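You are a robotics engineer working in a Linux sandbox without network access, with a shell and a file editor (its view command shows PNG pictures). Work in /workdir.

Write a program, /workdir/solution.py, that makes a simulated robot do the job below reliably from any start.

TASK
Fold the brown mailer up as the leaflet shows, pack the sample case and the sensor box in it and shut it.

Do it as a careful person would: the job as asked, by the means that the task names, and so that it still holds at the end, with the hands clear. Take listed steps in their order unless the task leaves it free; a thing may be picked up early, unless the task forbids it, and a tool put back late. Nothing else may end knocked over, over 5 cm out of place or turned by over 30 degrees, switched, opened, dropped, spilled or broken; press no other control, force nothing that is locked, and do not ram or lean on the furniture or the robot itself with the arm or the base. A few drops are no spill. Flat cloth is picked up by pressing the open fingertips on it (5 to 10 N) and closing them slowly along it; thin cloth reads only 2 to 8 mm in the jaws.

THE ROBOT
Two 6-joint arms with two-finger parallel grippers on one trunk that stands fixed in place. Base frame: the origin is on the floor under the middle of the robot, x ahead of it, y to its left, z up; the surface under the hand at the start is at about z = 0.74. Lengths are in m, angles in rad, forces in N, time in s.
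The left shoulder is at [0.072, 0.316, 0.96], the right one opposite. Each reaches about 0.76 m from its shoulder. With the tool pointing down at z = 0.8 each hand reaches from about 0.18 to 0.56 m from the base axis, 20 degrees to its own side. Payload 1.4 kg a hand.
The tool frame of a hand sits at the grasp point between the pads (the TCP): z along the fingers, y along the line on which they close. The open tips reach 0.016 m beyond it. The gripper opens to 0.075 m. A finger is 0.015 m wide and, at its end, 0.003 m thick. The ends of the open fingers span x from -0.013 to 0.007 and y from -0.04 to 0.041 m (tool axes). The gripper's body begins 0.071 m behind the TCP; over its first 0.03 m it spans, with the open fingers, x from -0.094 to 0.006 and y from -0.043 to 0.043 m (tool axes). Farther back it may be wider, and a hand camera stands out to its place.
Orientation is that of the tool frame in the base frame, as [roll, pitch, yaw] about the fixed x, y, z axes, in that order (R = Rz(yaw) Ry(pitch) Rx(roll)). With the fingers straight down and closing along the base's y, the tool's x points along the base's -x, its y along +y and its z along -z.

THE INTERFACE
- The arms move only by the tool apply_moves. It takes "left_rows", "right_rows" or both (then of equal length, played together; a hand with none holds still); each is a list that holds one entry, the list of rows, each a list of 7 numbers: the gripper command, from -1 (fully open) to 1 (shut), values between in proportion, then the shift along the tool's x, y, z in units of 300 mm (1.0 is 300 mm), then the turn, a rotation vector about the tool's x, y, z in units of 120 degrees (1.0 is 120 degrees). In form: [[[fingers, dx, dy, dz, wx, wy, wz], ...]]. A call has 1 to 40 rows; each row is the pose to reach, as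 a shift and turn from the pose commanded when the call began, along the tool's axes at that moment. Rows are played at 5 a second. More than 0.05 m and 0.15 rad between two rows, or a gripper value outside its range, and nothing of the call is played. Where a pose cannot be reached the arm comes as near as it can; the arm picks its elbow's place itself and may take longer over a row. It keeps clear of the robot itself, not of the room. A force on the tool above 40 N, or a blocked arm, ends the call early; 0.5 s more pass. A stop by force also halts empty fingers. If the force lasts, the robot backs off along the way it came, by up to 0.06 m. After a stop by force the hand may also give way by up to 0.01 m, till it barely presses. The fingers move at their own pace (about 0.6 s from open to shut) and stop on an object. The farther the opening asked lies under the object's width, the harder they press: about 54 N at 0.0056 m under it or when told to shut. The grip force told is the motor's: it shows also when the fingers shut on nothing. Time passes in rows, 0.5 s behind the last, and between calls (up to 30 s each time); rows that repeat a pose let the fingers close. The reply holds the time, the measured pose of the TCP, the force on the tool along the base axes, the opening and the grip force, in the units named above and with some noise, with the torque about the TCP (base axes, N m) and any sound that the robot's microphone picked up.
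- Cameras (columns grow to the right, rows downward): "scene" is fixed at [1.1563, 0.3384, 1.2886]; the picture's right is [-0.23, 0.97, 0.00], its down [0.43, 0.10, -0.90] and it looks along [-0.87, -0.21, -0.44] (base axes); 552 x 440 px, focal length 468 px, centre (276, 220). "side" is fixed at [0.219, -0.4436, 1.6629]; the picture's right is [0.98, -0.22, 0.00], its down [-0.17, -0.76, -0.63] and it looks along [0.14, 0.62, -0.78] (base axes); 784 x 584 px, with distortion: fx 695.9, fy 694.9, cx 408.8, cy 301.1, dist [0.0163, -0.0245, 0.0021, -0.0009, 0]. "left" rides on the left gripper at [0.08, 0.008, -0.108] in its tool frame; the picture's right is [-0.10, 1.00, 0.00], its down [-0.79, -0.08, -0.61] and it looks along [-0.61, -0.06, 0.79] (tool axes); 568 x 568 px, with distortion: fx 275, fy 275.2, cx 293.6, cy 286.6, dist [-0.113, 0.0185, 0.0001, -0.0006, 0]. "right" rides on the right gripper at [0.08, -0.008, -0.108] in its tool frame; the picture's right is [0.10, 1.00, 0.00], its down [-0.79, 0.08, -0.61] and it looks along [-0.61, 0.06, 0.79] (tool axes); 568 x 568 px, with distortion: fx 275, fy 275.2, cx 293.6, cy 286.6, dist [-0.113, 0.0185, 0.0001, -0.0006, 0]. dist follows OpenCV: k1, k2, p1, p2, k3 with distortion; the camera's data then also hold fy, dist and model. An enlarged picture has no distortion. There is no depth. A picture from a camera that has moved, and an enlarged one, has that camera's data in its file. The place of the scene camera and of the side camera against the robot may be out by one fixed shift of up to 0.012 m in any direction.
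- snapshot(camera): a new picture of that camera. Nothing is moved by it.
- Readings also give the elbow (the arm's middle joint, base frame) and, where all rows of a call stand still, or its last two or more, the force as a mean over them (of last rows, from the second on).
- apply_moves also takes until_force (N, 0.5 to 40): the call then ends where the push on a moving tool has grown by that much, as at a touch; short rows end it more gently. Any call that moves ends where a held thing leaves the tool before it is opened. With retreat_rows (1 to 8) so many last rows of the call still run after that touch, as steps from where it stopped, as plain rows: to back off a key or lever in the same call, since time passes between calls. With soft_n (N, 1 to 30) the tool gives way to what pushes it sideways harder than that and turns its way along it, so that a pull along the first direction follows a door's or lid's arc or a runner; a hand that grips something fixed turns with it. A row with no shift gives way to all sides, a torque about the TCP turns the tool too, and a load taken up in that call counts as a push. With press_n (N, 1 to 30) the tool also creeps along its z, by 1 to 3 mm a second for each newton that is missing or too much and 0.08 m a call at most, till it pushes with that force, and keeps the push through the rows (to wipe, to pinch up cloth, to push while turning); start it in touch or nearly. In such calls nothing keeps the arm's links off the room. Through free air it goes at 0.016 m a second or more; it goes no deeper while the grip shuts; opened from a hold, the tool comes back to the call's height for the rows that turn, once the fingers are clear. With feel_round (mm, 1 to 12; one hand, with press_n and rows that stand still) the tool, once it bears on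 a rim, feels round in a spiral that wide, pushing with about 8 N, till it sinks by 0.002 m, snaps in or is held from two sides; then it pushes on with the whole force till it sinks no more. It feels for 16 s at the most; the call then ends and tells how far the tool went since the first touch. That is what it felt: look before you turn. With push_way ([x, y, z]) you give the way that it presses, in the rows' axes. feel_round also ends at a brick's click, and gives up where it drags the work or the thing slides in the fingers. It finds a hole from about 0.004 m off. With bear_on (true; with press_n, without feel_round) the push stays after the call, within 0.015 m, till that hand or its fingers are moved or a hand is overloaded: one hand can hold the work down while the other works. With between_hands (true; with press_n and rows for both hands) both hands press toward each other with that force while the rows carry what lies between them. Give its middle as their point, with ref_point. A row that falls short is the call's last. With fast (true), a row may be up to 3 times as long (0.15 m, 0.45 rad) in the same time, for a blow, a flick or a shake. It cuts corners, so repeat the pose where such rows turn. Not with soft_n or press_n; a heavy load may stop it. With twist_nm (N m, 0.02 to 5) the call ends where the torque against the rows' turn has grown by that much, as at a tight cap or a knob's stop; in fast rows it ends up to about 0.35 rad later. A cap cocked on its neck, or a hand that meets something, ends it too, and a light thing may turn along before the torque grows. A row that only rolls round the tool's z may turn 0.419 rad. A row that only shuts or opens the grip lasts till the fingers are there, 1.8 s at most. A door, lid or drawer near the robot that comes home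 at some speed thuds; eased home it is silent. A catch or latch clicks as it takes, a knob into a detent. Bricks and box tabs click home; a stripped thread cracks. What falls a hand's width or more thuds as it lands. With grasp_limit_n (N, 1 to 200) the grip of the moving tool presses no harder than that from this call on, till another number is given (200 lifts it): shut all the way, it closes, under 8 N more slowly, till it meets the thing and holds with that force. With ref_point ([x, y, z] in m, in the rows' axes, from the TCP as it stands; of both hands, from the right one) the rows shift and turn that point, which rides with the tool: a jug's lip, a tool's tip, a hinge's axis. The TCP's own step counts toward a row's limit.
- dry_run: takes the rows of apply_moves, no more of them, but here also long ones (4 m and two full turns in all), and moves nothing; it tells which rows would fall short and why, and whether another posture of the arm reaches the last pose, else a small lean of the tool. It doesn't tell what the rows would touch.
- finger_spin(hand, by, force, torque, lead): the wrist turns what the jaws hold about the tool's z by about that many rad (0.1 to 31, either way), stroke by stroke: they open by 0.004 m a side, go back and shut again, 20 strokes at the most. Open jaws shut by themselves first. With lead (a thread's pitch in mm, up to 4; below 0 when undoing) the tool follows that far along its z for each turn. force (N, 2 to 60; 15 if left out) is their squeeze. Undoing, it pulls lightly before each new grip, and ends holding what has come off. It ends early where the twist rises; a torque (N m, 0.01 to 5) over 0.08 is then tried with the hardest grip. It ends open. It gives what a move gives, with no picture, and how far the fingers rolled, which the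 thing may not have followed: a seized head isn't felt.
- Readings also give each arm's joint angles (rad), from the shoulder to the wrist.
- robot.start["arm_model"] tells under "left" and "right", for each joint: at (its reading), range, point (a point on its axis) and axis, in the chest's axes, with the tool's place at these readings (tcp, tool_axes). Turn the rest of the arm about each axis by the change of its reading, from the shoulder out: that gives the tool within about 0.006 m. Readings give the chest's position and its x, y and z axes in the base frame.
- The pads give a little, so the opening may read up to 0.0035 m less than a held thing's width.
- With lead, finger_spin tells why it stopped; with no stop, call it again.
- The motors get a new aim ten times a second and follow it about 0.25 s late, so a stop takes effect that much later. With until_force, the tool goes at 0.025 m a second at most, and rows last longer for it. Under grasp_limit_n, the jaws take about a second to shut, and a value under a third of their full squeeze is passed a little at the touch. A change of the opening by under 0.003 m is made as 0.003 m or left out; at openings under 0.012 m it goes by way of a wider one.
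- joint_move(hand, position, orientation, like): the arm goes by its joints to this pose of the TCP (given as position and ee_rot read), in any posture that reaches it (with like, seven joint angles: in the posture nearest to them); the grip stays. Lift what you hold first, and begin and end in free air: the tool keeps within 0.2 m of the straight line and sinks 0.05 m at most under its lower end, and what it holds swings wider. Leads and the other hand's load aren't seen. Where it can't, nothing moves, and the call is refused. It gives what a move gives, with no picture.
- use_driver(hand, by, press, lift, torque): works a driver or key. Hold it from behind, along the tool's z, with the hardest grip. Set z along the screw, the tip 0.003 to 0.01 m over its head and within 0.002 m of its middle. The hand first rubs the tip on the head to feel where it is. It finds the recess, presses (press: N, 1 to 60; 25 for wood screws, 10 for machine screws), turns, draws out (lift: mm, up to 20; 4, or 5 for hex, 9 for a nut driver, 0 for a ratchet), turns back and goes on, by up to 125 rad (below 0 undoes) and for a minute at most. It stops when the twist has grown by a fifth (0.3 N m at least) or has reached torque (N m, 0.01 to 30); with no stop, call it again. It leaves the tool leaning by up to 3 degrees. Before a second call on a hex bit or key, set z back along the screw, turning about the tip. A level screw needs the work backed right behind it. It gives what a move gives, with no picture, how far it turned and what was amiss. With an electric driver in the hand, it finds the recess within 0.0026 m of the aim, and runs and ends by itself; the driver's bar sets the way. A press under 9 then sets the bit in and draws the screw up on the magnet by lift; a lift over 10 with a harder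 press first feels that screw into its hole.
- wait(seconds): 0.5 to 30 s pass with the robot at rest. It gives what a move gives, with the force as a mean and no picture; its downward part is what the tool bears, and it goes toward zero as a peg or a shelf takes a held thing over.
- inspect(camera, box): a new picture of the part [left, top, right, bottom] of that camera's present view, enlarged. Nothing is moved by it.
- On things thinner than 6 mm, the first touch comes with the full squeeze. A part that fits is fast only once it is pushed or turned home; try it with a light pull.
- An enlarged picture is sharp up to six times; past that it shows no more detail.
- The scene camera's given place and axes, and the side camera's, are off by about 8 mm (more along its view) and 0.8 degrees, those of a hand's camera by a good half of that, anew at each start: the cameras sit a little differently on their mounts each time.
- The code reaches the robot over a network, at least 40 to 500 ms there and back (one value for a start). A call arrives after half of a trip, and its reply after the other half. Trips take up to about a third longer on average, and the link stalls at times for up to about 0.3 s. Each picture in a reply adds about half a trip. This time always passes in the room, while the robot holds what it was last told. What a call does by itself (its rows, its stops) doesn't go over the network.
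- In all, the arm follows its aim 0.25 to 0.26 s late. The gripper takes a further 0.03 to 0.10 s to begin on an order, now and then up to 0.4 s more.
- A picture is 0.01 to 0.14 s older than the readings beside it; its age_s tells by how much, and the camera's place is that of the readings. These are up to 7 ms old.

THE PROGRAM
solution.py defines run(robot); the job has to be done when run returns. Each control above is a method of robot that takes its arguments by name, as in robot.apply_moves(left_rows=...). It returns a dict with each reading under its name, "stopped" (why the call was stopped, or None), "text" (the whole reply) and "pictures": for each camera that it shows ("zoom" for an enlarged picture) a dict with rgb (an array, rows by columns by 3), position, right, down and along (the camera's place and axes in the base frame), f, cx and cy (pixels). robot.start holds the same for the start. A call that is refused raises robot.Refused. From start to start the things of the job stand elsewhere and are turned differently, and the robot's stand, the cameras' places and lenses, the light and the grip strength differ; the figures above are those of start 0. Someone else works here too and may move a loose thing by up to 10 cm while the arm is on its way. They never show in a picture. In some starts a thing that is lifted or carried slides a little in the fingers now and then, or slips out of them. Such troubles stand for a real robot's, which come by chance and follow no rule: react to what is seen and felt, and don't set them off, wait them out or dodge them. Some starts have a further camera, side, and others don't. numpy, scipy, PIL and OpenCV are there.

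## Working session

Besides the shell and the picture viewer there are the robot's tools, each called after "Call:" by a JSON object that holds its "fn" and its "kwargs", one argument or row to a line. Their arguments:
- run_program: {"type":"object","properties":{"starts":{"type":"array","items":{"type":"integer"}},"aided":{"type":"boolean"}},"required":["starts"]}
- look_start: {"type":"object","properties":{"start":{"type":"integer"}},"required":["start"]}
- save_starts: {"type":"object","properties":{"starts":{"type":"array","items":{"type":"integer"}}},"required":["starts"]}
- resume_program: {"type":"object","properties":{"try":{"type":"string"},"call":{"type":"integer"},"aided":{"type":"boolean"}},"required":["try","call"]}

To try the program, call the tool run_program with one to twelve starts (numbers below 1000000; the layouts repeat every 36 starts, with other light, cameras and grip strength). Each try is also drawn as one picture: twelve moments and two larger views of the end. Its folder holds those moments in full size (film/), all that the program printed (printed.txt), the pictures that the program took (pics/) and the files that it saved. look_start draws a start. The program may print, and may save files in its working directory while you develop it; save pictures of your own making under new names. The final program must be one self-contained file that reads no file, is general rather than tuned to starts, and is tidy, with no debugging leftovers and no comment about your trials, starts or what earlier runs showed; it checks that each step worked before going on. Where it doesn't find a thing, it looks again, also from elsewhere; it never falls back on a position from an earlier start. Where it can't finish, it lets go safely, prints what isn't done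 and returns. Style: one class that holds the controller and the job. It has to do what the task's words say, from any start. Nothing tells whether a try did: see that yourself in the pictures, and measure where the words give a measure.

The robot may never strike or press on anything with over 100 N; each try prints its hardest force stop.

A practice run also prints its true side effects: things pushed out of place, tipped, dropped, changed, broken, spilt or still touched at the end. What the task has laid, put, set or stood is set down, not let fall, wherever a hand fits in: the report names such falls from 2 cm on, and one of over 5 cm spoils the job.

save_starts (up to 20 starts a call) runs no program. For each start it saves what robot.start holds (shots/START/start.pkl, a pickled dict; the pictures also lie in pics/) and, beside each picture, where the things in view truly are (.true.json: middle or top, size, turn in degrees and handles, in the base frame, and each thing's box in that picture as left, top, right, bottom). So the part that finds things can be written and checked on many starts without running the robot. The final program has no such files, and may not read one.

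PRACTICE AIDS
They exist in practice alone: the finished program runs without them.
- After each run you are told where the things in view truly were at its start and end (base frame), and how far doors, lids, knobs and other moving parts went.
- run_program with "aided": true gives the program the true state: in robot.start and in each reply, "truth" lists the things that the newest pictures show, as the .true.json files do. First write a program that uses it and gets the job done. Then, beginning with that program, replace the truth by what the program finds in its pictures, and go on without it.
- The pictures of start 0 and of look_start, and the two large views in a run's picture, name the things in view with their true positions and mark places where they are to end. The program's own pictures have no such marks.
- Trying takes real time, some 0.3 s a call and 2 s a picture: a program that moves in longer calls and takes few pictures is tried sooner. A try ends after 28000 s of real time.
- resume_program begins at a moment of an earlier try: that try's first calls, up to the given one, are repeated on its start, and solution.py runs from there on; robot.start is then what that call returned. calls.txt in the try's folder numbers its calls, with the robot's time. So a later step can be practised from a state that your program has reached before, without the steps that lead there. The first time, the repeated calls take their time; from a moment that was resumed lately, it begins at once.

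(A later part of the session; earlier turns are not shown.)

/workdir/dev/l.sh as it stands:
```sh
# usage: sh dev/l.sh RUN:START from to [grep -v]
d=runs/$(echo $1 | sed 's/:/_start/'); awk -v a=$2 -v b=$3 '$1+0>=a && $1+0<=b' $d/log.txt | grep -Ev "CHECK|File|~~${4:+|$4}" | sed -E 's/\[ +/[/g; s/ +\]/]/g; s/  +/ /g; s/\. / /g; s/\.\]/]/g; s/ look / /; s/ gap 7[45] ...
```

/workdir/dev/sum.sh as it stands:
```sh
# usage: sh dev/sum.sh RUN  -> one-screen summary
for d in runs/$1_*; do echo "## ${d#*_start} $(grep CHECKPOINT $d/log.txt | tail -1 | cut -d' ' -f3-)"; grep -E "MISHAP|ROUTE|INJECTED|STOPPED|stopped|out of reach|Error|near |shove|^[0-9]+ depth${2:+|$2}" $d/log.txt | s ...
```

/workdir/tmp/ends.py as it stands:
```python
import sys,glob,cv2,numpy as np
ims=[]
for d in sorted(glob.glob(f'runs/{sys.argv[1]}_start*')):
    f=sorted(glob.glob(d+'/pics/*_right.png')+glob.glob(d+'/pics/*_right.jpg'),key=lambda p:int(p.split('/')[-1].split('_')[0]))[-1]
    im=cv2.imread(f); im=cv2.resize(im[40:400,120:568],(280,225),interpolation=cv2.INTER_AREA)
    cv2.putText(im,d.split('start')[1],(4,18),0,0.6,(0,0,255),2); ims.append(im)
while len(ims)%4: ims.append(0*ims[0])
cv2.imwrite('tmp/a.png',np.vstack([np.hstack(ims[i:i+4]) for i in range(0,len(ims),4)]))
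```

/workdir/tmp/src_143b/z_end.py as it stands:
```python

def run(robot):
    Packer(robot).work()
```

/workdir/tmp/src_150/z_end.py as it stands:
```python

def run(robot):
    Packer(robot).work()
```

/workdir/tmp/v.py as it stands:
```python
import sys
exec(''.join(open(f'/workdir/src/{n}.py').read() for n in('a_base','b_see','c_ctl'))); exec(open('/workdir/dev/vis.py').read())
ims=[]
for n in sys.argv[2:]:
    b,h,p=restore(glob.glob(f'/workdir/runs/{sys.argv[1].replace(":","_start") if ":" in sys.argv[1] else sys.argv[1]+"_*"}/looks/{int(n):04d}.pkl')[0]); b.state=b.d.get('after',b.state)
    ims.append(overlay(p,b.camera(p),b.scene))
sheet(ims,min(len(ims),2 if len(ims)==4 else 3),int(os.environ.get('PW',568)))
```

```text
truly, parts that move: brown mailer right lid wing turns from 90 (shut) to 0 (open) degrees: 0 at the start, 0 to 92.1 on the way, 89.1 at the end; brown mailer right back ear turns from 90 (shut) to 0 (open) degrees: 0 at the start, 0 to 129.7 on the way, 89.6 at the end; brown mailer right inner wall turns from 90 (shut) to 0 (open) degrees: 0 at the start, 0 to 112.7 on the way, 86.3 at the end; brown mailer left inner wall turns from 90 (shut) to 0 (open) degrees: 0 at the start, 0 to 106.1 on the way, 86.3 at the end; brown mailer left lid wing turns from 90 (shut) to 0 (open) degrees: 0 at the start, 0 to 95.1 on the way, 89.1 at the end; brown mailer left back ear turns from 90 (shut) to 0 (open) degrees: 0 at the start, 0 to 130 on the way, 89.6 at the end; brown mailer left wall top turns from 90 (shut) to 0 (open) degrees: 0 at the start, 0 to 99 on the way, 93.1 at the end; brown mailer lid turns from 90 (shut) to 0 (open) degrees: -0 at the start, -1.3 to 90.9 on the way, 90.9 at the end
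The mailer is folded, packed and shut.

start 243: the program ran to its end; ended at 906 s after 415 calls; force stops 0; side effects: none; picture: runs/150_start243/film.png
truly, at the start (base frame, m): brown mailer middle [0.539, 0.043, 0.741], turned 94.0 degrees; sample case middle [0.388, 0.29, 0.749], turned -143.0 degrees; brown mailer inside top [0.535, 0.043, 0.743], turned 94.0 degrees; sensor box middle [0.537, -0.27, 0.75], turned 165.0 degrees; brown mailer right lid wing middle [0.333, 0.15, 0.741], turned to 0.0 degrees (shut 90.0, open 0.0); brown mailer lid middle [0.343, 0.029, 0.741], turned to 0.0 degrees (shut 90.0, open 0.0); brown mailer right back ear middle [0.432, 0.171, 0.741], turned to 0.0 degrees (shut 90.0, open 0.0); brown mailer tuck flap middle [0.249, 0.022, 0.741], turned to -0.0 degrees (shut 90.0, open 0.0); brown mailer back wall middle [0.44, 0.036, 0.741], turned to -0.0 degrees (shut 90.0, open 0.0); brown mailer right outer wall middle [0.529, 0.184, 0.741], turned to 0.0 degrees (shut 90.0, open 0.0); brown mailer right wall top middle [0.526, 0.219, 0.741], turned to 0.0 degrees (shut 90.0, open 0.0); brown mailer right inner wall middle [0.524, 0.255, 0.741], turned to 0.0 degrees (shut 90.0, open 0.0); brown mailer left lid wing middle [0.35, -0.092, 0.741], turned to 0.0 degrees (shut 90.0, open 0.0); brown mailer left back ear middle [0.451, -0.099, 0.741], turned to 0.0 degrees (shut 90.0, open 0.0); brown mailer right front ear middle [0.627, 0.185, 0.741], turned to -0.0 degrees (shut 90.0, open 0.0)
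truly, at the end (base frame, m): brown mailer middle [0.407, -0.003, 0.741], turned -88.0 degrees; sample case middle [0.391, -0.006, 0.752], turned 92.0 degrees; brown mailer inside top [0.411, -0.003, 0.743], turned -88.0 degrees; sensor box middle [0.445, -0.007, 0.753], turned -89.0 degrees; brown mailer right wall top middle [0.41, -0.108, 0.806], turned to 93.2 degrees (shut 90.0, open 0.0); brown mailer left wall top middle [0.404, 0.102, 0.806], turned to 93.0 degrees (shut 90.0, open 0.0); brown mailer right front ear middle [0.373, -0.109, 0.773], turned to 89.6 degrees (shut 90.0, open 0.0); brown mailer right outer wall middle [0.41, -0.112, 0.774], turned to 89.6 degrees (shut 90.0, open 0.0); brown mailer right lid wing middle [0.41, -0.1, 0.78], turned to 89.1 degrees (shut 90.0, open 0.0); brown mailer right inner wall middle [0.41, -0.104, 0.774], turned to 86.2 degrees (shut 90.0, open 0.0); brown mailer left outer wall middle [0.404, 0.105, 0.774], turned to 89.6 degrees (shut 90.0, open 0.0); brown mailer left front ear middle [0.367, 0.101, 0.773], turned to 89.6 degrees (shut 90.0, open 0.0); brown mailer left lid wing middle [0.404, 0.094, 0.78], turned to 89.1 degrees (shut 90.0, open 0.0); brown mailer left inner wall middle [0.404, 0.098, 0.774], turned to 86.4 degrees (shut 90.0, open 0.0); brown mailer right back ear middle [0.446, -0.107, 0.772], turned to 89.6 degrees (shut 90.0, open 0.0); brown mailer left back ear middle [0.44, 0.103, 0.772], turned to 89.6 degrees (shut 90.0, open 0.0)
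truly, parts that move: brown mailer right lid wing turns from 90 (shut) to 0 (open) degrees: 0 at the start, 0 to 92.8 on the way, 89.1 at the end; brown mailer lid turns from 90 (shut) to 0 (open) degrees: 0 at the start, -0.6 to 90.9 on the way, 90.9 at the end; brown mailer right back ear turns from 90 (shut) to 0 (open) degrees: 0 at the start, 0 to 132.2 on the way, 89.6 at the end; brown mailer tuck flap turns from 90 (shut) to 0 (open) degrees: -0 at the start, -0 to 117.7 on the way, 88.7 at the end; brown mailer back wall turns from 90 (shut) to 0 (open) degrees: -0 at the start, -0.2 to 92 on the way, 91.1 at the end; brown mailer right outer wall turns from 90 (shut) to 0 (open) degrees: 0 at the start, 0 to 110.6 on the way, 89.6 at the end; brown mailer right wall top turns from 90 (shut) to 0 (open) degrees: 0 at the start, -0.1 to 99.3 on the way, 93.2 at the end; brown mailer right inner wall turns from 90 (shut) to 0 (open) degrees: 0 at the start, 0 to 106.1 on the way, 86.2 at the end
The mailer is folded, packed and shut.

start 239: the program ran to its end; ended at 922 s after 416 calls; force stops 0; side effects: none; picture: runs/150_start239/film.png
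truly, at the start (base frame, m): brown mailer middle [0.358, 0.316, 0.741], turned 154.0 degrees; sample case middle [0.289, 0.573, 0.749], turned -20.0 degrees; brown mailer inside top [0.357, 0.312, 0.743], turned 154.0 degrees; sensor box middle [0.484, -0.257, 0.75], turned 41.0 degrees; brown mailer right back ear middle [0.194, 0.286, 0.741], turned to 0.0 degrees (shut 90.0, open 0.0); brown mailer right outer wall middle [0.231, 0.377, 0.741], turned to -0.0 degrees (shut 90.0, open 0.0); brown mailer back wall middle [0.315, 0.226, 0.741], turned to -0.0 degrees (shut 90.0, open 0.0); brown mailer right wall top middle [0.199, 0.392, 0.741], turned to -0.0 degrees (shut 90.0, open 0.0); brown mailer right inner wall middle [0.167, 0.408, 0.741], turned to -0.0 degrees (shut 90.0, open 0.0); brown mailer right lid wing middle [0.163, 0.19, 0.741], turned to 0.0 degrees (shut 90.0, open 0.0); brown mailer right front ear middle [0.279, 0.462, 0.741], turned to -0.0 degrees (shut 90.0, open 0.0); brown mailer lid middle [0.273, 0.139, 0.741], turned to -0.0 degrees (shut 90.0, open 0.0); brown mailer front wall middle [0.401, 0.405, 0.741], turned to 0.0 degrees (shut 90.0, open 0.0); brown mailer left back ear middle [0.438, 0.169, 0.741], turned to 0.0 degrees (shut 90.0, open 0.0); brown mailer left outer wall middle [0.485, 0.255, 0.741], turned to 0.0 degrees (shut 90.0, open 0.0); brown mailer tuck flap middle [0.233, 0.054, 0.741], turned to -0.0 degrees (shut 90.0, open 0.0)
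truly, at the end (base frame, m): brown mailer middle [0.4, -0.004, 0.741], turned -88.0 degrees; sample case middle [0.381, -0.003, 0.752], turned 92.0 degrees; sensor box middle [0.437, -0.007, 0.753], turned 91.0 degrees; brown mailer right wall top middle [0.402, -0.109, 0.806], turned to 93.5 degrees (shut 90.0, open 0.0); brown mailer left wall top middle [0.397, 0.101, 0.806], turned to 93.0 degrees (shut 90.0, open 0.0); brown mailer right outer wall middle [0.402, -0.113, 0.774], turned to 89.6 degrees (shut 90.0, open 0.0); brown mailer right front ear middle [0.365, -0.11, 0.773], turned to 89.6 degrees (shut 90.0, open 0.0); brown mailer right lid wing middle [0.402, -0.102, 0.78], turned to 89.1 degrees (shut 90.0, open 0.0); brown mailer right inner wall middle [0.402, -0.106, 0.774], turned to 85.8 degrees (shut 90.0, open 0.0); brown mailer left outer wall middle [0.397, 0.104, 0.774], turned to 89.6 degrees (shut 90.0, open 0.0); brown mailer left front ear middle [0.36, 0.1, 0.773], turned to 89.6 degrees (shut 90.0, open 0.0); brown mailer left lid wing middle [0.397, 0.093, 0.78], turned to 89.1 degrees (shut 90.0, open 0.0); brown mailer left inner wall middle [0.397, 0.097, 0.774], turned to 86.4 degrees (shut 90.0, open 0.0); brown mailer right back ear middle [0.438, -0.108, 0.772], turned to 89.6 degrees (shut 90.0, open 0.0); brown mailer left back ear middle [0.433, 0.102, 0.772], turned to 89.6 degrees (shut 90.0, open 0.0); brown mailer lid middle [0.4, -0.004, 0.804], turned to 90.9 degrees (shut 90.0, open 0.0)
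truly, parts that move: brown mailer right back ear turns from 90 (shut) to 0 (open) degrees: 0 at the start, 0 to 128.8 on the way, 89.6 at the end; brown mailer right outer wall turns from 90 (shut) to 0 (open) degrees: -0 at the start, -0.1 to 110.6 on the way, 89.6 at the end; brown mailer back wall turns from 90 (shut) to 0 (open) degrees: -0 at the start, -0 to 92 on the way, 91.2 at the end; brown mailer right wall top turns from 90 (shut) to 0 (open) degrees: -0 at the start, -0 to 98.9 on the way, 93.5 at the end; brown mailer right inner wall turns from 90 (shut) to 0 (open) degrees: -0 at the start, -0 to 104.4 on the way, 85.8 at the end; brown mailer right lid wing turns from 90 (shut) to 0 (open) degrees: 0 at the start, 0 to 93.3 on the way, 89.1 at the end; brown mailer right front ear turns from 90 (shut) to 0 (open) degrees: -0 at the start, -0 to 130.8 on the way, 89.6 at the end; brown mailer lid turns from 90 (shut) to 0 (open) degrees: -0 at the start, -1 to 90.9 on the way, 90.9 at the end
The mailer is folded, packed and shut.

start 220: the program ran to its end; ended at 913 s after 382 calls; force stops 0; side effects: none; picture: runs/150_start220/film.png
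truly, at the start (base frame, m): brown mailer middle [0.467, 0.093, 0.741], turned -165.0 degrees; sample case middle [0.374, 0.407, 0.749], turned -57.0 degrees; brown mailer inside top [0.468, 0.09, 0.743], turned -165.0 degrees; sensor box middle [0.461, -0.361, 0.75], turned 82.0 degrees; brown mailer right front ear middle [0.311, 0.153, 0.741], turned to -0.0 degrees (shut 90.0, open 0.0); brown mailer front wall middle [0.441, 0.189, 0.741], turned to 0.0 degrees (shut 90.0, open 0.0); brown mailer right outer wall middle [0.331, 0.057, 0.741], turned to -0.0 degrees (shut 90.0, open 0.0); brown mailer right wall top middle [0.296, 0.048, 0.741], turned to -0.0 degrees (shut 90.0, open 0.0); brown mailer right inner wall middle [0.262, 0.038, 0.741], turned to -0.0 degrees (shut 90.0, open 0.0); brown mailer left front ear middle [0.572, 0.223, 0.741], turned to -0.0 degrees (shut 90.0, open 0.0); brown mailer right back ear middle [0.362, -0.036, 0.741], turned to 0.0 degrees (shut 90.0, open 0.0); brown mailer back wall middle [0.492, -0.002, 0.741], turned to -0.0 degrees (shut 90.0, open 0.0); brown mailer left outer wall middle [0.603, 0.13, 0.741], turned to 0.0 degrees (shut 90.0, open 0.0); brown mailer left wall top middle [0.638, 0.139, 0.741], turned to 0.0 degrees (shut 90.0, open 0.0); brown mailer left back ear middle [0.622, 0.034, 0.741], turned to 0.0 degrees (shut 90.0, open 0.0); brown mailer right lid wing middle [0.401, -0.129, 0.741], turned to 0.0 degrees (shut 90.0, open 0.0)
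truly, at the end (base frame, m): brown mailer middle [0.401, -0.004, 0.741], turned -88.0 degrees; sample case middle [0.385, -0.009, 0.752], turned 94.0 degrees; brown mailer inside top [0.405, -0.004, 0.743], turned -88.0 degrees; sensor box middle [0.438, -0.012, 0.753], turned -86.0 degrees; brown mailer right wall top middle [0.405, -0.11, 0.806], turned to 93.1 degrees (shut 90.0, open 0.0); brown mailer left wall top middle [0.398, 0.101, 0.806], turned to 92.9 degrees (shut 90.0, open 0.0); brown mailer right outer wall middle [0.405, -0.113, 0.774], turned to 89.6 degrees (shut 90.0, open 0.0); brown mailer right front ear middle [0.368, -0.111, 0.773], turned to 89.6 degrees (shut 90.0, open 0.0); brown mailer right lid wing middle [0.404, -0.102, 0.78], turned to 89.1 degrees (shut 90.0, open 0.0); brown mailer right inner wall middle [0.405, -0.106, 0.774], turned to 86.3 degrees (shut 90.0, open 0.0); brown mailer left outer wall middle [0.397, 0.104, 0.774], turned to 89.6 degrees (shut 90.0, open 0.0); brown mailer right back ear middle [0.44, -0.108, 0.772], turned to 89.6 degrees (shut 90.0, open 0.0); brown mailer left front ear middle [0.361, 0.099, 0.773], turned to 89.6 degrees (shut 90.0, open 0.0); brown mailer left lid wing middle [0.398, 0.093, 0.78], turned to 89.1 degrees (shut 90.0, open 0.0); brown mailer left inner wall middle [0.398, 0.097, 0.774], turned to 86.4 degrees (shut 90.0, open 0.0); brown mailer left back ear middle [0.433, 0.102, 0.772], turned to 89.6 degrees (shut 90.0, open 0.0)
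truly, parts that move: brown mailer right front ear turns from 90 (shut) to 0 (open) degrees: -0 at the start, -0 to 129.6 on the way, 89.6 at the end; brown mailer front wall turns from 90 (shut) to 0 (open) degrees: 0 at the start, -0.3 to 92 on the way, 89.2 at the end; brown mailer right outer wall turns from 90 (shut) to 0 (open) degrees: -0 at the start, -0 to 108.5 on the way, 89.6 at the end; brown mailer right wall top turns from 90 (shut) to 0 (open) degrees: -0 at the start, -0.1 to 99.7 on the way, 93.1 at the end; brown mailer right inner wall turns from 90 (shut) to 0 (open) degrees: -0 at the start, -0 to 109.9 on the way, 86.3 at the end; brown mailer left front ear turns from 90 (shut) to 0 (open) degrees: -0 at the start, -0 to 132.4 on the way, 89.6 at the end; brown mailer right back ear turns from 90 (shut) to 0 (open) degrees: 0 at the start, 0 to 129.4 on the way, 89.6 at the end; brown mailer back wall turns from 90 (shut) to 0 (open) degrees: -0 at the start, -0.3 to 92 on the way, 91.2 at the end
The mailer is folded, packed and shut.

start 250: the program ran to its end; ended at 952 s after 397 calls; force stops 0; side effects: none; picture: runs/150_start250/film.png
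truly, at the start (base frame, m): brown mailer middle [0.372, 0.141, 0.741], turned -177.0 degrees; sample case middle [0.402, 0.397, 0.749], turned -155.0 degrees; brown mailer inside top [0.372, 0.137, 0.743], turned -177.0 degrees; sensor box middle [0.594, -0.283, 0.75], turned 33.0 degrees; brown mailer front wall middle [0.366, 0.24, 0.741], turned to 0.0 degrees (shut 90.0, open 0.0); brown mailer right front ear middle [0.231, 0.231, 0.741], turned to -0.0 degrees (shut 90.0, open 0.0); brown mailer right outer wall middle [0.231, 0.133, 0.741], turned to -0.0 degrees (shut 90.0, open 0.0); brown mailer right wall top middle [0.195, 0.131, 0.741], turned to -0.0 degrees (shut 90.0, open 0.0); brown mailer left front ear middle [0.501, 0.247, 0.741], turned to -0.0 degrees (shut 90.0, open 0.0); brown mailer right inner wall middle [0.16, 0.129, 0.741], turned to -0.0 degrees (shut 90.0, open 0.0); brown mailer left outer wall middle [0.512, 0.149, 0.741], turned to 0.0 degrees (shut 90.0, open 0.0); brown mailer back wall middle [0.377, 0.042, 0.741], turned to -0.0 degrees (shut 90.0, open 0.0); brown mailer right back ear middle [0.243, 0.036, 0.741], turned to 0.0 degrees (shut 90.0, open 0.0); brown mailer left wall top middle [0.548, 0.151, 0.741], turned to 0.0 degrees (shut 90.0, open 0.0); brown mailer tuck flap middle [0.388, -0.149, 0.741], turned to -0.0 degrees (shut 90.0, open 0.0); brown mailer left inner wall middle [0.584, 0.153, 0.741], turned to 0.0 degrees (shut 90.0, open 0.0)
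truly, at the end (base frame, m): brown mailer middle [0.404, -0.003, 0.741], turned -89.0 degrees; sample case middle [0.389, -0.011, 0.752], turned 93.0 degrees; brown mailer inside top [0.408, -0.003, 0.743], turned -89.0 degrees; sensor box middle [0.443, -0.012, 0.753], turned 91.0 degrees; brown mailer right wall top middle [0.406, -0.108, 0.806], turned to 93.3 degrees (shut 90.0, open 0.0); brown mailer left wall top middle [0.403, 0.102, 0.806], turned to 93.0 degrees (shut 90.0, open 0.0); brown mailer right outer wall middle [0.406, -0.111, 0.774], turned to 89.6 degrees (shut 90.0, open 0.0); brown mailer right front ear middle [0.369, -0.108, 0.773], turned to 89.6 degrees (shut 90.0, open 0.0); brown mailer right lid wing middle [0.406, -0.1, 0.78], turned to 89.1 degrees (shut 90.0, open 0.0); brown mailer right inner wall middle [0.406, -0.104, 0.774], turned to 86.1 degrees (shut 90.0, open 0.0); brown mailer left outer wall middle [0.403, 0.106, 0.774], turned to 89.6 degrees (shut 90.0, open 0.0); brown mailer left front ear middle [0.366, 0.102, 0.773], turned to 89.6 degrees (shut 90.0, open 0.0); brown mailer left lid wing middle [0.403, 0.095, 0.78], turned to 89.1 degrees (shut 90.0, open 0.0); brown mailer right back ear middle [0.442, -0.107, 0.772], turned to 89.6 degrees (shut 90.0, open 0.0); brown mailer left inner wall middle [0.403, 0.099, 0.774], turned to 86.4 degrees (shut 90.0, open 0.0); brown mailer left back ear middle [0.439, 0.103, 0.772], turned to 89.6 degrees (shut 90.0, open 0.0)
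truly, parts that move: brown mailer front wall turns from 90 (shut) to 0 (open) degrees: 0 at the start, 0 to 92 on the way, 89.2 at the end; brown mailer right front ear turns from 90 (shut) to 0 (open) degrees: -0 at the start, -0 to 131.5 on the way, 89.6 at the end; brown mailer right outer wall turns from 90 (shut) to 0 (open) degrees: -0 at the start, -0 to 109.8 on the way, 89.6 at the end; brown mailer right wall top turns from 90 (shut) to 0 (open) degrees: -0 at the start, -0 to 99.1 on the way, 93.3 at the end; brown mailer left front ear turns from 90 (shut) to 0 (open) degrees: -0 at the start, -0 to 131.6 on the way, 89.6 at the end; brown mailer right inner wall turns from 90 (shut) to 0 (open) degrees: -0 at the start, -0 to 110.1 on the way, 86.1 at the end; brown mailer left outer wall turns from 90 (shut) to 0 (open) degrees: 0 at the start, 0 to 110.6 on the way, 89.6 at the end; brown mailer back wall turns from 90 (shut) to 0 (open) degrees: -0 at the start, -0.1 to 91.8 on the way, 91.2 at the end
The mailer is folded, packed and shut.

start 241: the program ran to its end; ended at 864 s after 391 calls; force stops 0; side effects: none; picture: runs/150_start241/film.png
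truly, at the start (base frame, m): brown mailer middle [0.393, 0.061, 0.741], turned -12.0 degrees; sample case middle [0.237, 0.508, 0.749], turned 81.0 degrees; brown mailer inside top [0.394, 0.065, 0.743], turned -12.0 degrees; sensor box middle [0.397, -0.151, 0.75], turned 121.0 degrees; brown mailer left lid wing middle [0.315, 0.28, 0.741], turned to 0.0 degrees (shut 90.0, open 0.0); brown mailer left back ear middle [0.281, 0.185, 0.741], turned to 0.0 degrees (shut 90.0, open 0.0); brown mailer lid middle [0.433, 0.254, 0.741], turned to 0.0 degrees (shut 90.0, open 0.0); brown mailer back wall middle [0.413, 0.159, 0.741], turned to -0.0 degrees (shut 90.0, open 0.0); brown mailer left outer wall middle [0.255, 0.09, 0.741], turned to -0.0 degrees (shut 90.0, open 0.0); brown mailer tuck flap middle [0.452, 0.346, 0.741], turned to -0.0 degrees (shut 90.0, open 0.0); brown mailer left wall top middle [0.22, 0.097, 0.741], turned to 0.0 degrees (shut 90.0, open 0.0); brown mailer left inner wall middle [0.186, 0.104, 0.741], turned to -0.0 degrees (shut 90.0, open 0.0); brown mailer right lid wing middle [0.552, 0.231, 0.741], turned to 0.0 degrees (shut 90.0, open 0.0); brown mailer left front ear middle [0.241, -0.007, 0.741], turned to -0.0 degrees (shut 90.0, open 0.0); brown mailer right back ear middle [0.545, 0.13, 0.741], turned to 0.0 degrees (shut 90.0, open 0.0); brown mailer front wall middle [0.373, -0.035, 0.741], turned to 0.0 degrees (shut 90.0, open 0.0)
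truly, at the end (base frame, m): brown mailer middle [0.401, -0.004, 0.741], turned -88.0 degrees; sample case middle [0.384, -0.009, 0.752], turned -86.0 degrees; brown mailer inside top [0.405, -0.004, 0.743], turned -88.0 degrees; sensor box middle [0.439, -0.015, 0.753], turned -88.0 degrees; brown mailer right wall top middle [0.405, -0.109, 0.806], turned to 93.0 degrees (shut 90.0, open 0.0); brown mailer left wall top middle [0.397, 0.101, 0.806], turned to 92.9 degrees (shut 90.0, open 0.0); brown mailer right outer wall middle [0.405, -0.112, 0.774], turned to 89.6 degrees (shut 90.0, open 0.0); brown mailer right front ear middle [0.368, -0.11, 0.773], turned to 89.6 degrees (shut 90.0, open 0.0); brown mailer right lid wing middle [0.404, -0.101, 0.78], turned to 89.1 degrees (shut 90.0, open 0.0); brown mailer left outer wall middle [0.397, 0.104, 0.774], turned to 89.6 degrees (shut 90.0, open 0.0); brown mailer right inner wall middle [0.405, -0.105, 0.774], turned to 86.4 degrees (shut 90.0, open 0.0); brown mailer left front ear middle [0.361, 0.1, 0.773], turned to 89.6 degrees (shut 90.0, open 0.0); brown mailer left lid wing middle [0.397, 0.093, 0.78], turned to 89.1 degrees (shut 90.0, open 0.0); brown mailer left inner wall middle [0.398, 0.097, 0.774], turned to 86.5 degrees (shut 90.0, open 0.0); brown mailer right back ear middle [0.441, -0.108, 0.772], turned to 89.6 degrees (shut 90.0, open 0.0); brown mailer left back ear middle [0.433, 0.102, 0.772], turned to 89.6 degrees (shut 90.0, open 0.0)
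truly, parts that move: brown mailer left lid wing turns from 90 (shut) to 0 (open) degrees: 0 at the start, -0.9 to 94.3 on the way, 89.1 at the end; brown mailer left back ear turns from 90 (shut) to 0 (open) degrees: 0 at the start, 0 to 133.1 on the way, 89.6 at the end; brown mailer lid turns from 90 (shut) to 0 (open) degrees: 0 at the start, -1.7 to 90.9 on the way, 90.9 at the end; brown mailer back wall turns from 90 (shut) to 0 (open) degrees: -0 at the start, -0.1 to 91.5 on the way, 91.2 at the end; brown mailer left outer wall turns from 90 (shut) to 0 (open) degrees: -0 at the start, -0 to 109.7 on the way, 89.6 at the end; brown mailer tuck flap turns from 90 (shut) to 0 (open) degrees: -0 at the start, -0.2 to 129.4 on the way, 88.8 at the end; brown mailer left wall top turns from 90 (shut) to 0 (open) degrees: 0 at the start, 0 to 99.1 on the way, 92.9 at the end; brown mailer left inner wall turns from 90 (shut) to 0 (open) degrees: -0 at the start, -0 to 110.1 on the way, 86.5 at the end
The mailer is folded, packed and shut.

start 226: the program ran to its end; ended at 902 s after 397 calls; force stops 0; side effects: none; picture: runs/150_start226/film.png
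truly, at the start (base frame, m): brown mailer middle [0.363, 0.046, 0.741], turned -61.0 degrees; sample case middle [0.341, 0.342, 0.749], turned -8.0 degrees; brown mailer inside top [0.367, 0.048, 0.743], turned -61.0 degrees; sensor box middle [0.374, -0.322, 0.75], turned -145.0 degrees; brown mailer left back ear middle [0.385, 0.211, 0.741], turned to 0.0 degrees (shut 90.0, open 0.0); brown mailer left outer wall middle [0.296, 0.17, 0.741], turned to 0.0 degrees (shut 90.0, open 0.0); brown mailer left wall top middle [0.279, 0.201, 0.741], turned to 0.0 degrees (shut 90.0, open 0.0); brown mailer left inner wall middle [0.262, 0.232, 0.741], turned to 0.0 degrees (shut 90.0, open 0.0); brown mailer back wall middle [0.45, 0.093, 0.741], turned to -0.0 degrees (shut 90.0, open 0.0); brown mailer left lid wing middle [0.479, 0.247, 0.741], turned to 0.0 degrees (shut 90.0, open 0.0); brown mailer left front ear middle [0.213, 0.118, 0.741], turned to -0.0 degrees (shut 90.0, open 0.0); brown mailer lid middle [0.536, 0.14, 0.741], turned to -0.0 degrees (shut 90.0, open 0.0); brown mailer front wall middle [0.276, -0.001, 0.741], turned to 0.0 degrees (shut 90.0, open 0.0); brown mailer right back ear middle [0.513, -0.026, 0.741], turned to 0.0 degrees (shut 90.0, open 0.0); brown mailer right outer wall middle [0.43, -0.078, 0.741], turned to 0.0 degrees (shut 90.0, open 0.0); brown mailer tuck flap middle [0.618, 0.185, 0.741], turned to -0.0 degrees (shut 90.0, open 0.0)
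truly, at the end (base frame, m): brown mailer middle [0.397, -0.006, 0.741], turned -87.0 degrees; sample case middle [0.38, -0.013, 0.752], turned -85.0 degrees; sensor box middle [0.434, -0.016, 0.753], turned -85.0 degrees; brown mailer right wall top middle [0.403, -0.111, 0.806], turned to 93.1 degrees (shut 90.0, open 0.0); brown mailer left wall top middle [0.391, 0.099, 0.806], turned to 93.0 degrees (shut 90.0, open 0.0); brown mailer right outer wall middle [0.403, -0.114, 0.774], turned to 89.6 degrees (shut 90.0, open 0.0); brown mailer right lid wing middle [0.403, -0.103, 0.78], turned to 89.1 degrees (shut 90.0, open 0.0); brown mailer right inner wall middle [0.403, -0.107, 0.774], turned to 86.2 degrees (shut 90.0, open 0.0); brown mailer left outer wall middle [0.391, 0.102, 0.774], turned to 89.6 degrees (shut 90.0, open 0.0); brown mailer left lid wing middle [0.392, 0.091, 0.78], turned to 89.1 degrees (shut 90.0, open 0.0); brown mailer left front ear middle [0.355, 0.097, 0.773], turned to 89.6 degrees (shut 90.0, open 0.0); brown mailer left inner wall middle [0.392, 0.095, 0.774], turned to 86.4 degrees (shut 90.0, open 0.0); brown mailer left back ear middle [0.427, 0.101, 0.772], turned to 89.6 degrees (shut 90.0, open 0.0); brown mailer lid middle [0.398, -0.006, 0.804], turned to 90.9 degrees (shut 90.0, open 0.0); brown mailer front wall middle [0.331, -0.01, 0.774], turned to 89.2 degrees (shut 90.0, open 0.0); brown mailer tuck flap middle [0.334, -0.01, 0.773], turned to 88.8 degrees (shut 90.0, open 0.0)
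truly, parts that move: brown mailer left back ear turns from 90 (shut) to 0 (open) degrees: 0 at the start, 0 to 130.1 on the way, 89.6 at the end; brown mailer left outer wall turns from 90 (shut) to 0 (open) degrees: 0 at the start, 0 to 110.3 on the way, 89.6 at the end; brown mailer left wall top turns from 90 (shut) to 0 (open) degrees: 0 at the start, 0 to 99 on the way, 93 at the end; brown mailer left inner wall turns from 90 (shut) to 0 (open) degrees: 0 at the start, 0 to 110.2 on the way, 86.4 at the end; brown mailer back wall turns from 90 (shut) to 0 (open) degrees: -0 at the start, -0 to 91.7 on the way, 91.2 at the end; brown mailer left lid wing turns from 90 (shut) to 0 (open) degrees: 0 at the start, -0.6 to 92.9 on the way, 89.1 at the end; brown mailer left front ear turns from 90 (shut) to 0 (open) degrees: -0 at the start, -0 to 131.7 on the way, 89.6 at the end; brown mailer lid turns from 90 (shut) to 0 (open) degrees: -0 at the start, -1.5 to 90.9 on the way, 90.9 at the end
The mailer is folded, packed and shut.
```

```bash
cd /workdir; H=6 sh dev/sum.sh 150 "WALLS" | grep -v depth
```

```text
## 1068 work t 1027.1 real 1245 cpu 78
37 sample case near [388. 357.9 -15.6] 0.73
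183 MISHAP the mailer is not where it was [fold_tray, f, crease, sight]
266 WALLS 85.37 89.86 0
## 217 work t 962.0 real 1181 cpu 54
229 WALLS 88.24 89.55 0
## 219 work t 915.9 real 1125 cpu 70
235 WALLS 87.8 89.88 0
## 220 work t 911.2 real 1052 cpu 37
219 WALLS 86.73 89.79 0
## 224 work t 933.2 real 1130 cpu 62
267 WALLS 89.56 88.86 0
## 226 work t 900.8 real 1102 cpu 63
39 sample case near [425.8 377.5 -9.1] 0.68
239 WALLS 90.88 87.81 0
## 239 work t 921.2 real 1113 cpu 68
49 shove [358.6 313.4 154.2]
54 shoved l err [1.3 -7.2 -0.1] gap 0.0 box[324. 249. 169.]
61 shove [324.8 246.6 169. ]
66 shoved l err [-0.8 -14.2 1.2] gap 0.0 box[308. 153. 180.]
254 WALLS 85.85 89.93 0
## 240 work t 1044.5 real 1231 cpu 61
244 WALLS 85.02 89.05 0
## 241 work t 863.5 real 1106 cpu 64
227 WALLS 87.5 88.46 0
## 243 work t 905.4 real 1107 cpu 60
37 sample case near [387. 287.9 215.6] 0.94
259 WALLS 88.78 89.49 0
## 248 work t 916.4 real 1106 cpu 40
215 WALLS 89.67 88.8 0
271 sample case near [476.8 427.1 -77. ] 0.84
## 250 work t 950.6 real 1168 cpu 90
45 shove [371.6 142.3 183.2]
50 shoved l err [4.1 -13.9 2.9] gap 0.0 box[369. 50. -163.]
237 WALLS 89.49 88.82 0
```

```bash
cd /workdir; W=190 sh dev/l.sh 150:1068 165 210 "VIA|TIGHT"; python3 tmp/ends.py 150
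```

```text
167 l 0.80 d[-0.1 1.4 -0.2] box[394.8 9.2 -88.3] e[-1.2 -0.8 -0.3] rbe=65(0.9) lbe=64(0.2)
172 r 0.66 d[1.1 1.8 -0] box[395.2 10.3 -88.8] e[0.2 0.3 0.2]
174 ease r err [-0.8 -1.4 0.7] box[395 10 -89]
175 lift r err [-0.8 -1.5 -3.2]
176 bend r err [2 -1.9 -3.8] rr:7 ri:7
177 pried r err [3.5 -2.1 -2.2] rr:18 ri:29
178 set r err [0.1 -5.5 -1.5] ri:10
179 swept r err [3.6 -2.2 -1.5] rfe:111 rbe:112 ro:110 rr:11 ri:20
181 r 0.53 d[-1.1 1.2 -0.1] box[393.9 9.3 -88.7] e[-1.1 -0.7 0.3] rbe=68(0.7) ro=6!54(0.1) rr=4(-) ri=11(0.0)
183 r 0.33 d[0 0 0] box[393.9 9.3 -88.7] e[-1.1 -0.7 0.3] ro=6!24(-)
183 MISHAP the mailer is not where it was ['f', 'fold_tray', 'f', 'crease', 'sight']
207 l 0.87 d[-1.1 0.2 0] box[394.4 10.4 -89.4] e[-0.6 -0.6 -0.4] lid=5(-) flap=-3(0.8) rfe=65(-) rbe=63!69(0.6) ro=44!39(0.5) ri=4!11(1.0) lfe=65(1.0) lbe=59(0.9) lo=3!0(0.9)
207 r 0.70 d[0.1 -1 -0] box[394.9 10.4 -89.3] e[-0.1 -0.6 -0.3] rbe=66(0.6) ro=42!39(0.4) ri=3!11(1.0) lbe=58!62(1.0)
207 r 0.58 d[-0.5 0.7 0.1] box[394.7 10.3 -89.3] e[-0.3 -0.7 -0.3] ri=3!11(-) lbe=57!62(1.0) lo=3!0(-)
207 == fold_tray
207 == crease ('outer', -1)
210 r 0.72 d[0.4 1 0] box[394.3 10.5 -89.3] e[-0.7 -0.5 -0.3] rfe=68(0.5) ri=6!11(0.9) lfe=69(-) lbe=65!62(0.9)
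```

View /workdir/tmp/a.png

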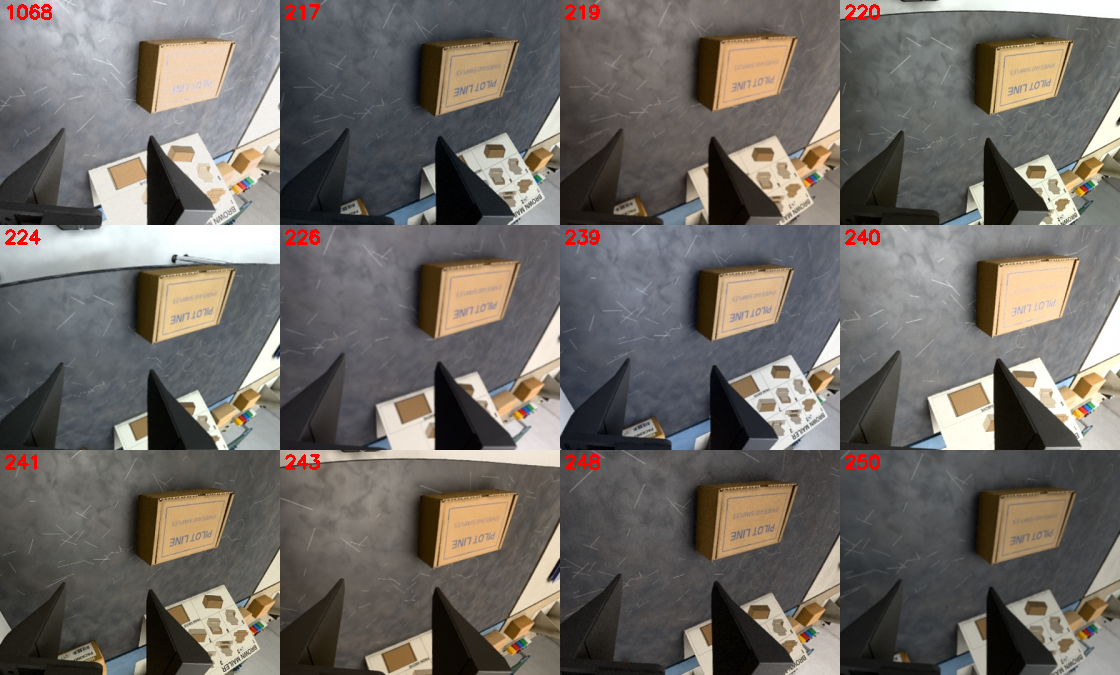

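```bash
cd /workdir; PW=500 python3 tmp/v.py 150:1068 181 183; cat dev/vis.py | head -20
```

```text
import json,glob,pickle,time,sys,os
os.environ.setdefault('OMP_NUM_THREADS','1')
from PIL import Image
np.set_printoptions(precision=2,suppress=True,linewidth=200)
def loadpic(path):
    c=json.load(open(path[:-4]+'.json')); c['rgb']=np.array(Image.open(path).convert('RGB')); return c
def campose(c): return pose(np.array([c['right'],c['down'],c['along']]).T,np.array(c['position'])*1e3-[0,0,TABLE])
def overlay(pic,cam,scene,k=1,col=None):
    im=pic['rgb'].copy(); im[pic['clear']<0.5]=im[pic['clear']<0.5]//2+np.array([0,0,60],'u1'); im=cv2.resize(im,None,fx=k,fy=k,interpolation=cv2.INTER_CUBIC)
    e,uv,n,w,bare=visible(pic,cam,scene)
    for p,b in zip(uv,bare): cv2.circle(im,tuple(np.rint(((p+.5)*k-.5)*16).astype(int)),int(14*max(1,k*0.7)),(0,255,0) if b else (0,80,255),-1,cv2.LINE_AA,4)
    return im
def sheet(ims,cols,w=None,out='tmp/a.png'):
    if w: ims=[cv2.resize(i,(w,w*i.shape[0]//i.shape[1]),interpolation=cv2.INTER_AREA) for i in ims]
    ims=list(ims)+[ims[0]*0]*(-len(ims)%cols); Image.fromarray(np.vstack([np.hstack(ims[i:i+cols]) for i in range(0,len(ims),cols)])).save(out)
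def hinge_name(n):
    n=n.replace('brown mailer ',''); s=1 if n.startswith('right') else -1
    for k,v in (('tuck flap','flap'),('wing',('wing',s)),('lid','lid'),('front ear',('front ear',s)),('back ear',('back ear',s)),('outer',('outer',s)),('top',('ridge',s)),('inner',('inner',s)),('front wall','front'),('back wall','back')):
        if k in n: return v
def truth_scene(things,scene=None):
```

View /workdir/tmp/a.png

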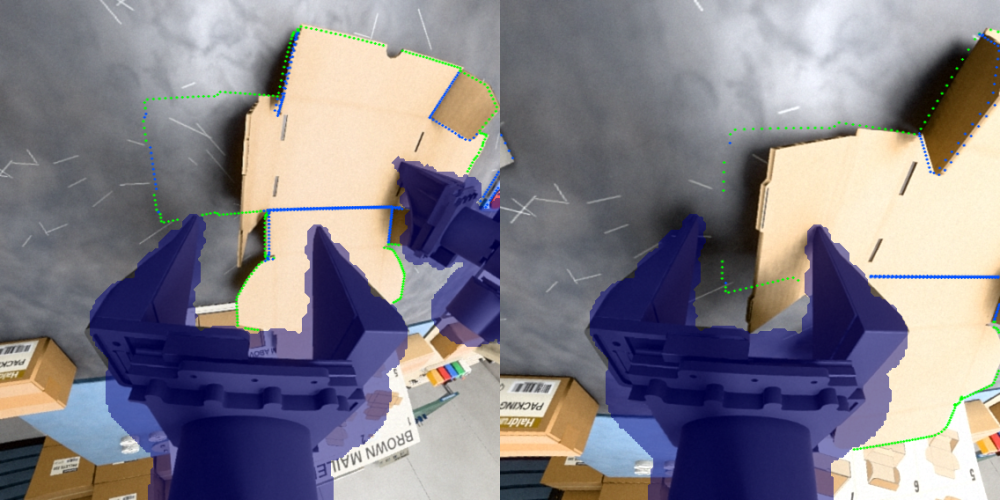

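```bash
cd /workdir; ls; wc -l src/*.py; cat dev/final.sh; cat dev/mk.sh
```

```text
__pycache__
dev
old
pics
runs
shots
solution.py
src
start0
tmp
   357 src/a_base.py
   284 src/b_see.py
   510 src/c_ctl.py
   320 src/d_job.py
   294 src/e_fold.py
   294 src/e_walls.py
   144 src/f_pack.py
   190 src/g_shut.py
     3 src/z_end.py
  2396 total
python3 - <<'Q'
import glob,re
parts=[''.join(l for l in open(f) if not re.match(r'\s*self\.(note|rep|peek|tell|mishap)\b',l)).strip('\n') for f in sorted(glob.glob('/workdir/src/[a-z]_*.py'))]
text=parts[0]
for p in parts[1:]: text+=('\n\n' if p.startswith(' ') else '\n\n\n')+p
open('/workdir/solution.py','w').write(text+'\n')
Q
python3 -m py_compile solution.py && wc -l solution.py
# usage: sh dev/mk.sh "run/checkpoint" "stage()" ...
F=$1; shift
(echo "import os; os.environ['OMP_NUM_THREADS']=os.environ['OPENBLAS_NUM_THREADS']='1'"; cat src/[a-y]_*.py src/z_end.py dev/harness.py dev/exp.py) > solution.py
python3 - "$F" "$@" >> solution.py <<'Q'
import sys; print('FROM=%r; STAGES=%r'%(sys.argv[1],sys.argv[2:]))
Q
python3 -m py_compile solution.py
[ -n "$F" ] && python3 -c "import pickle;print('resume at call',pickle.load(open('/workdir/runs/$F.pkl','rb'))['n'])"
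true
```

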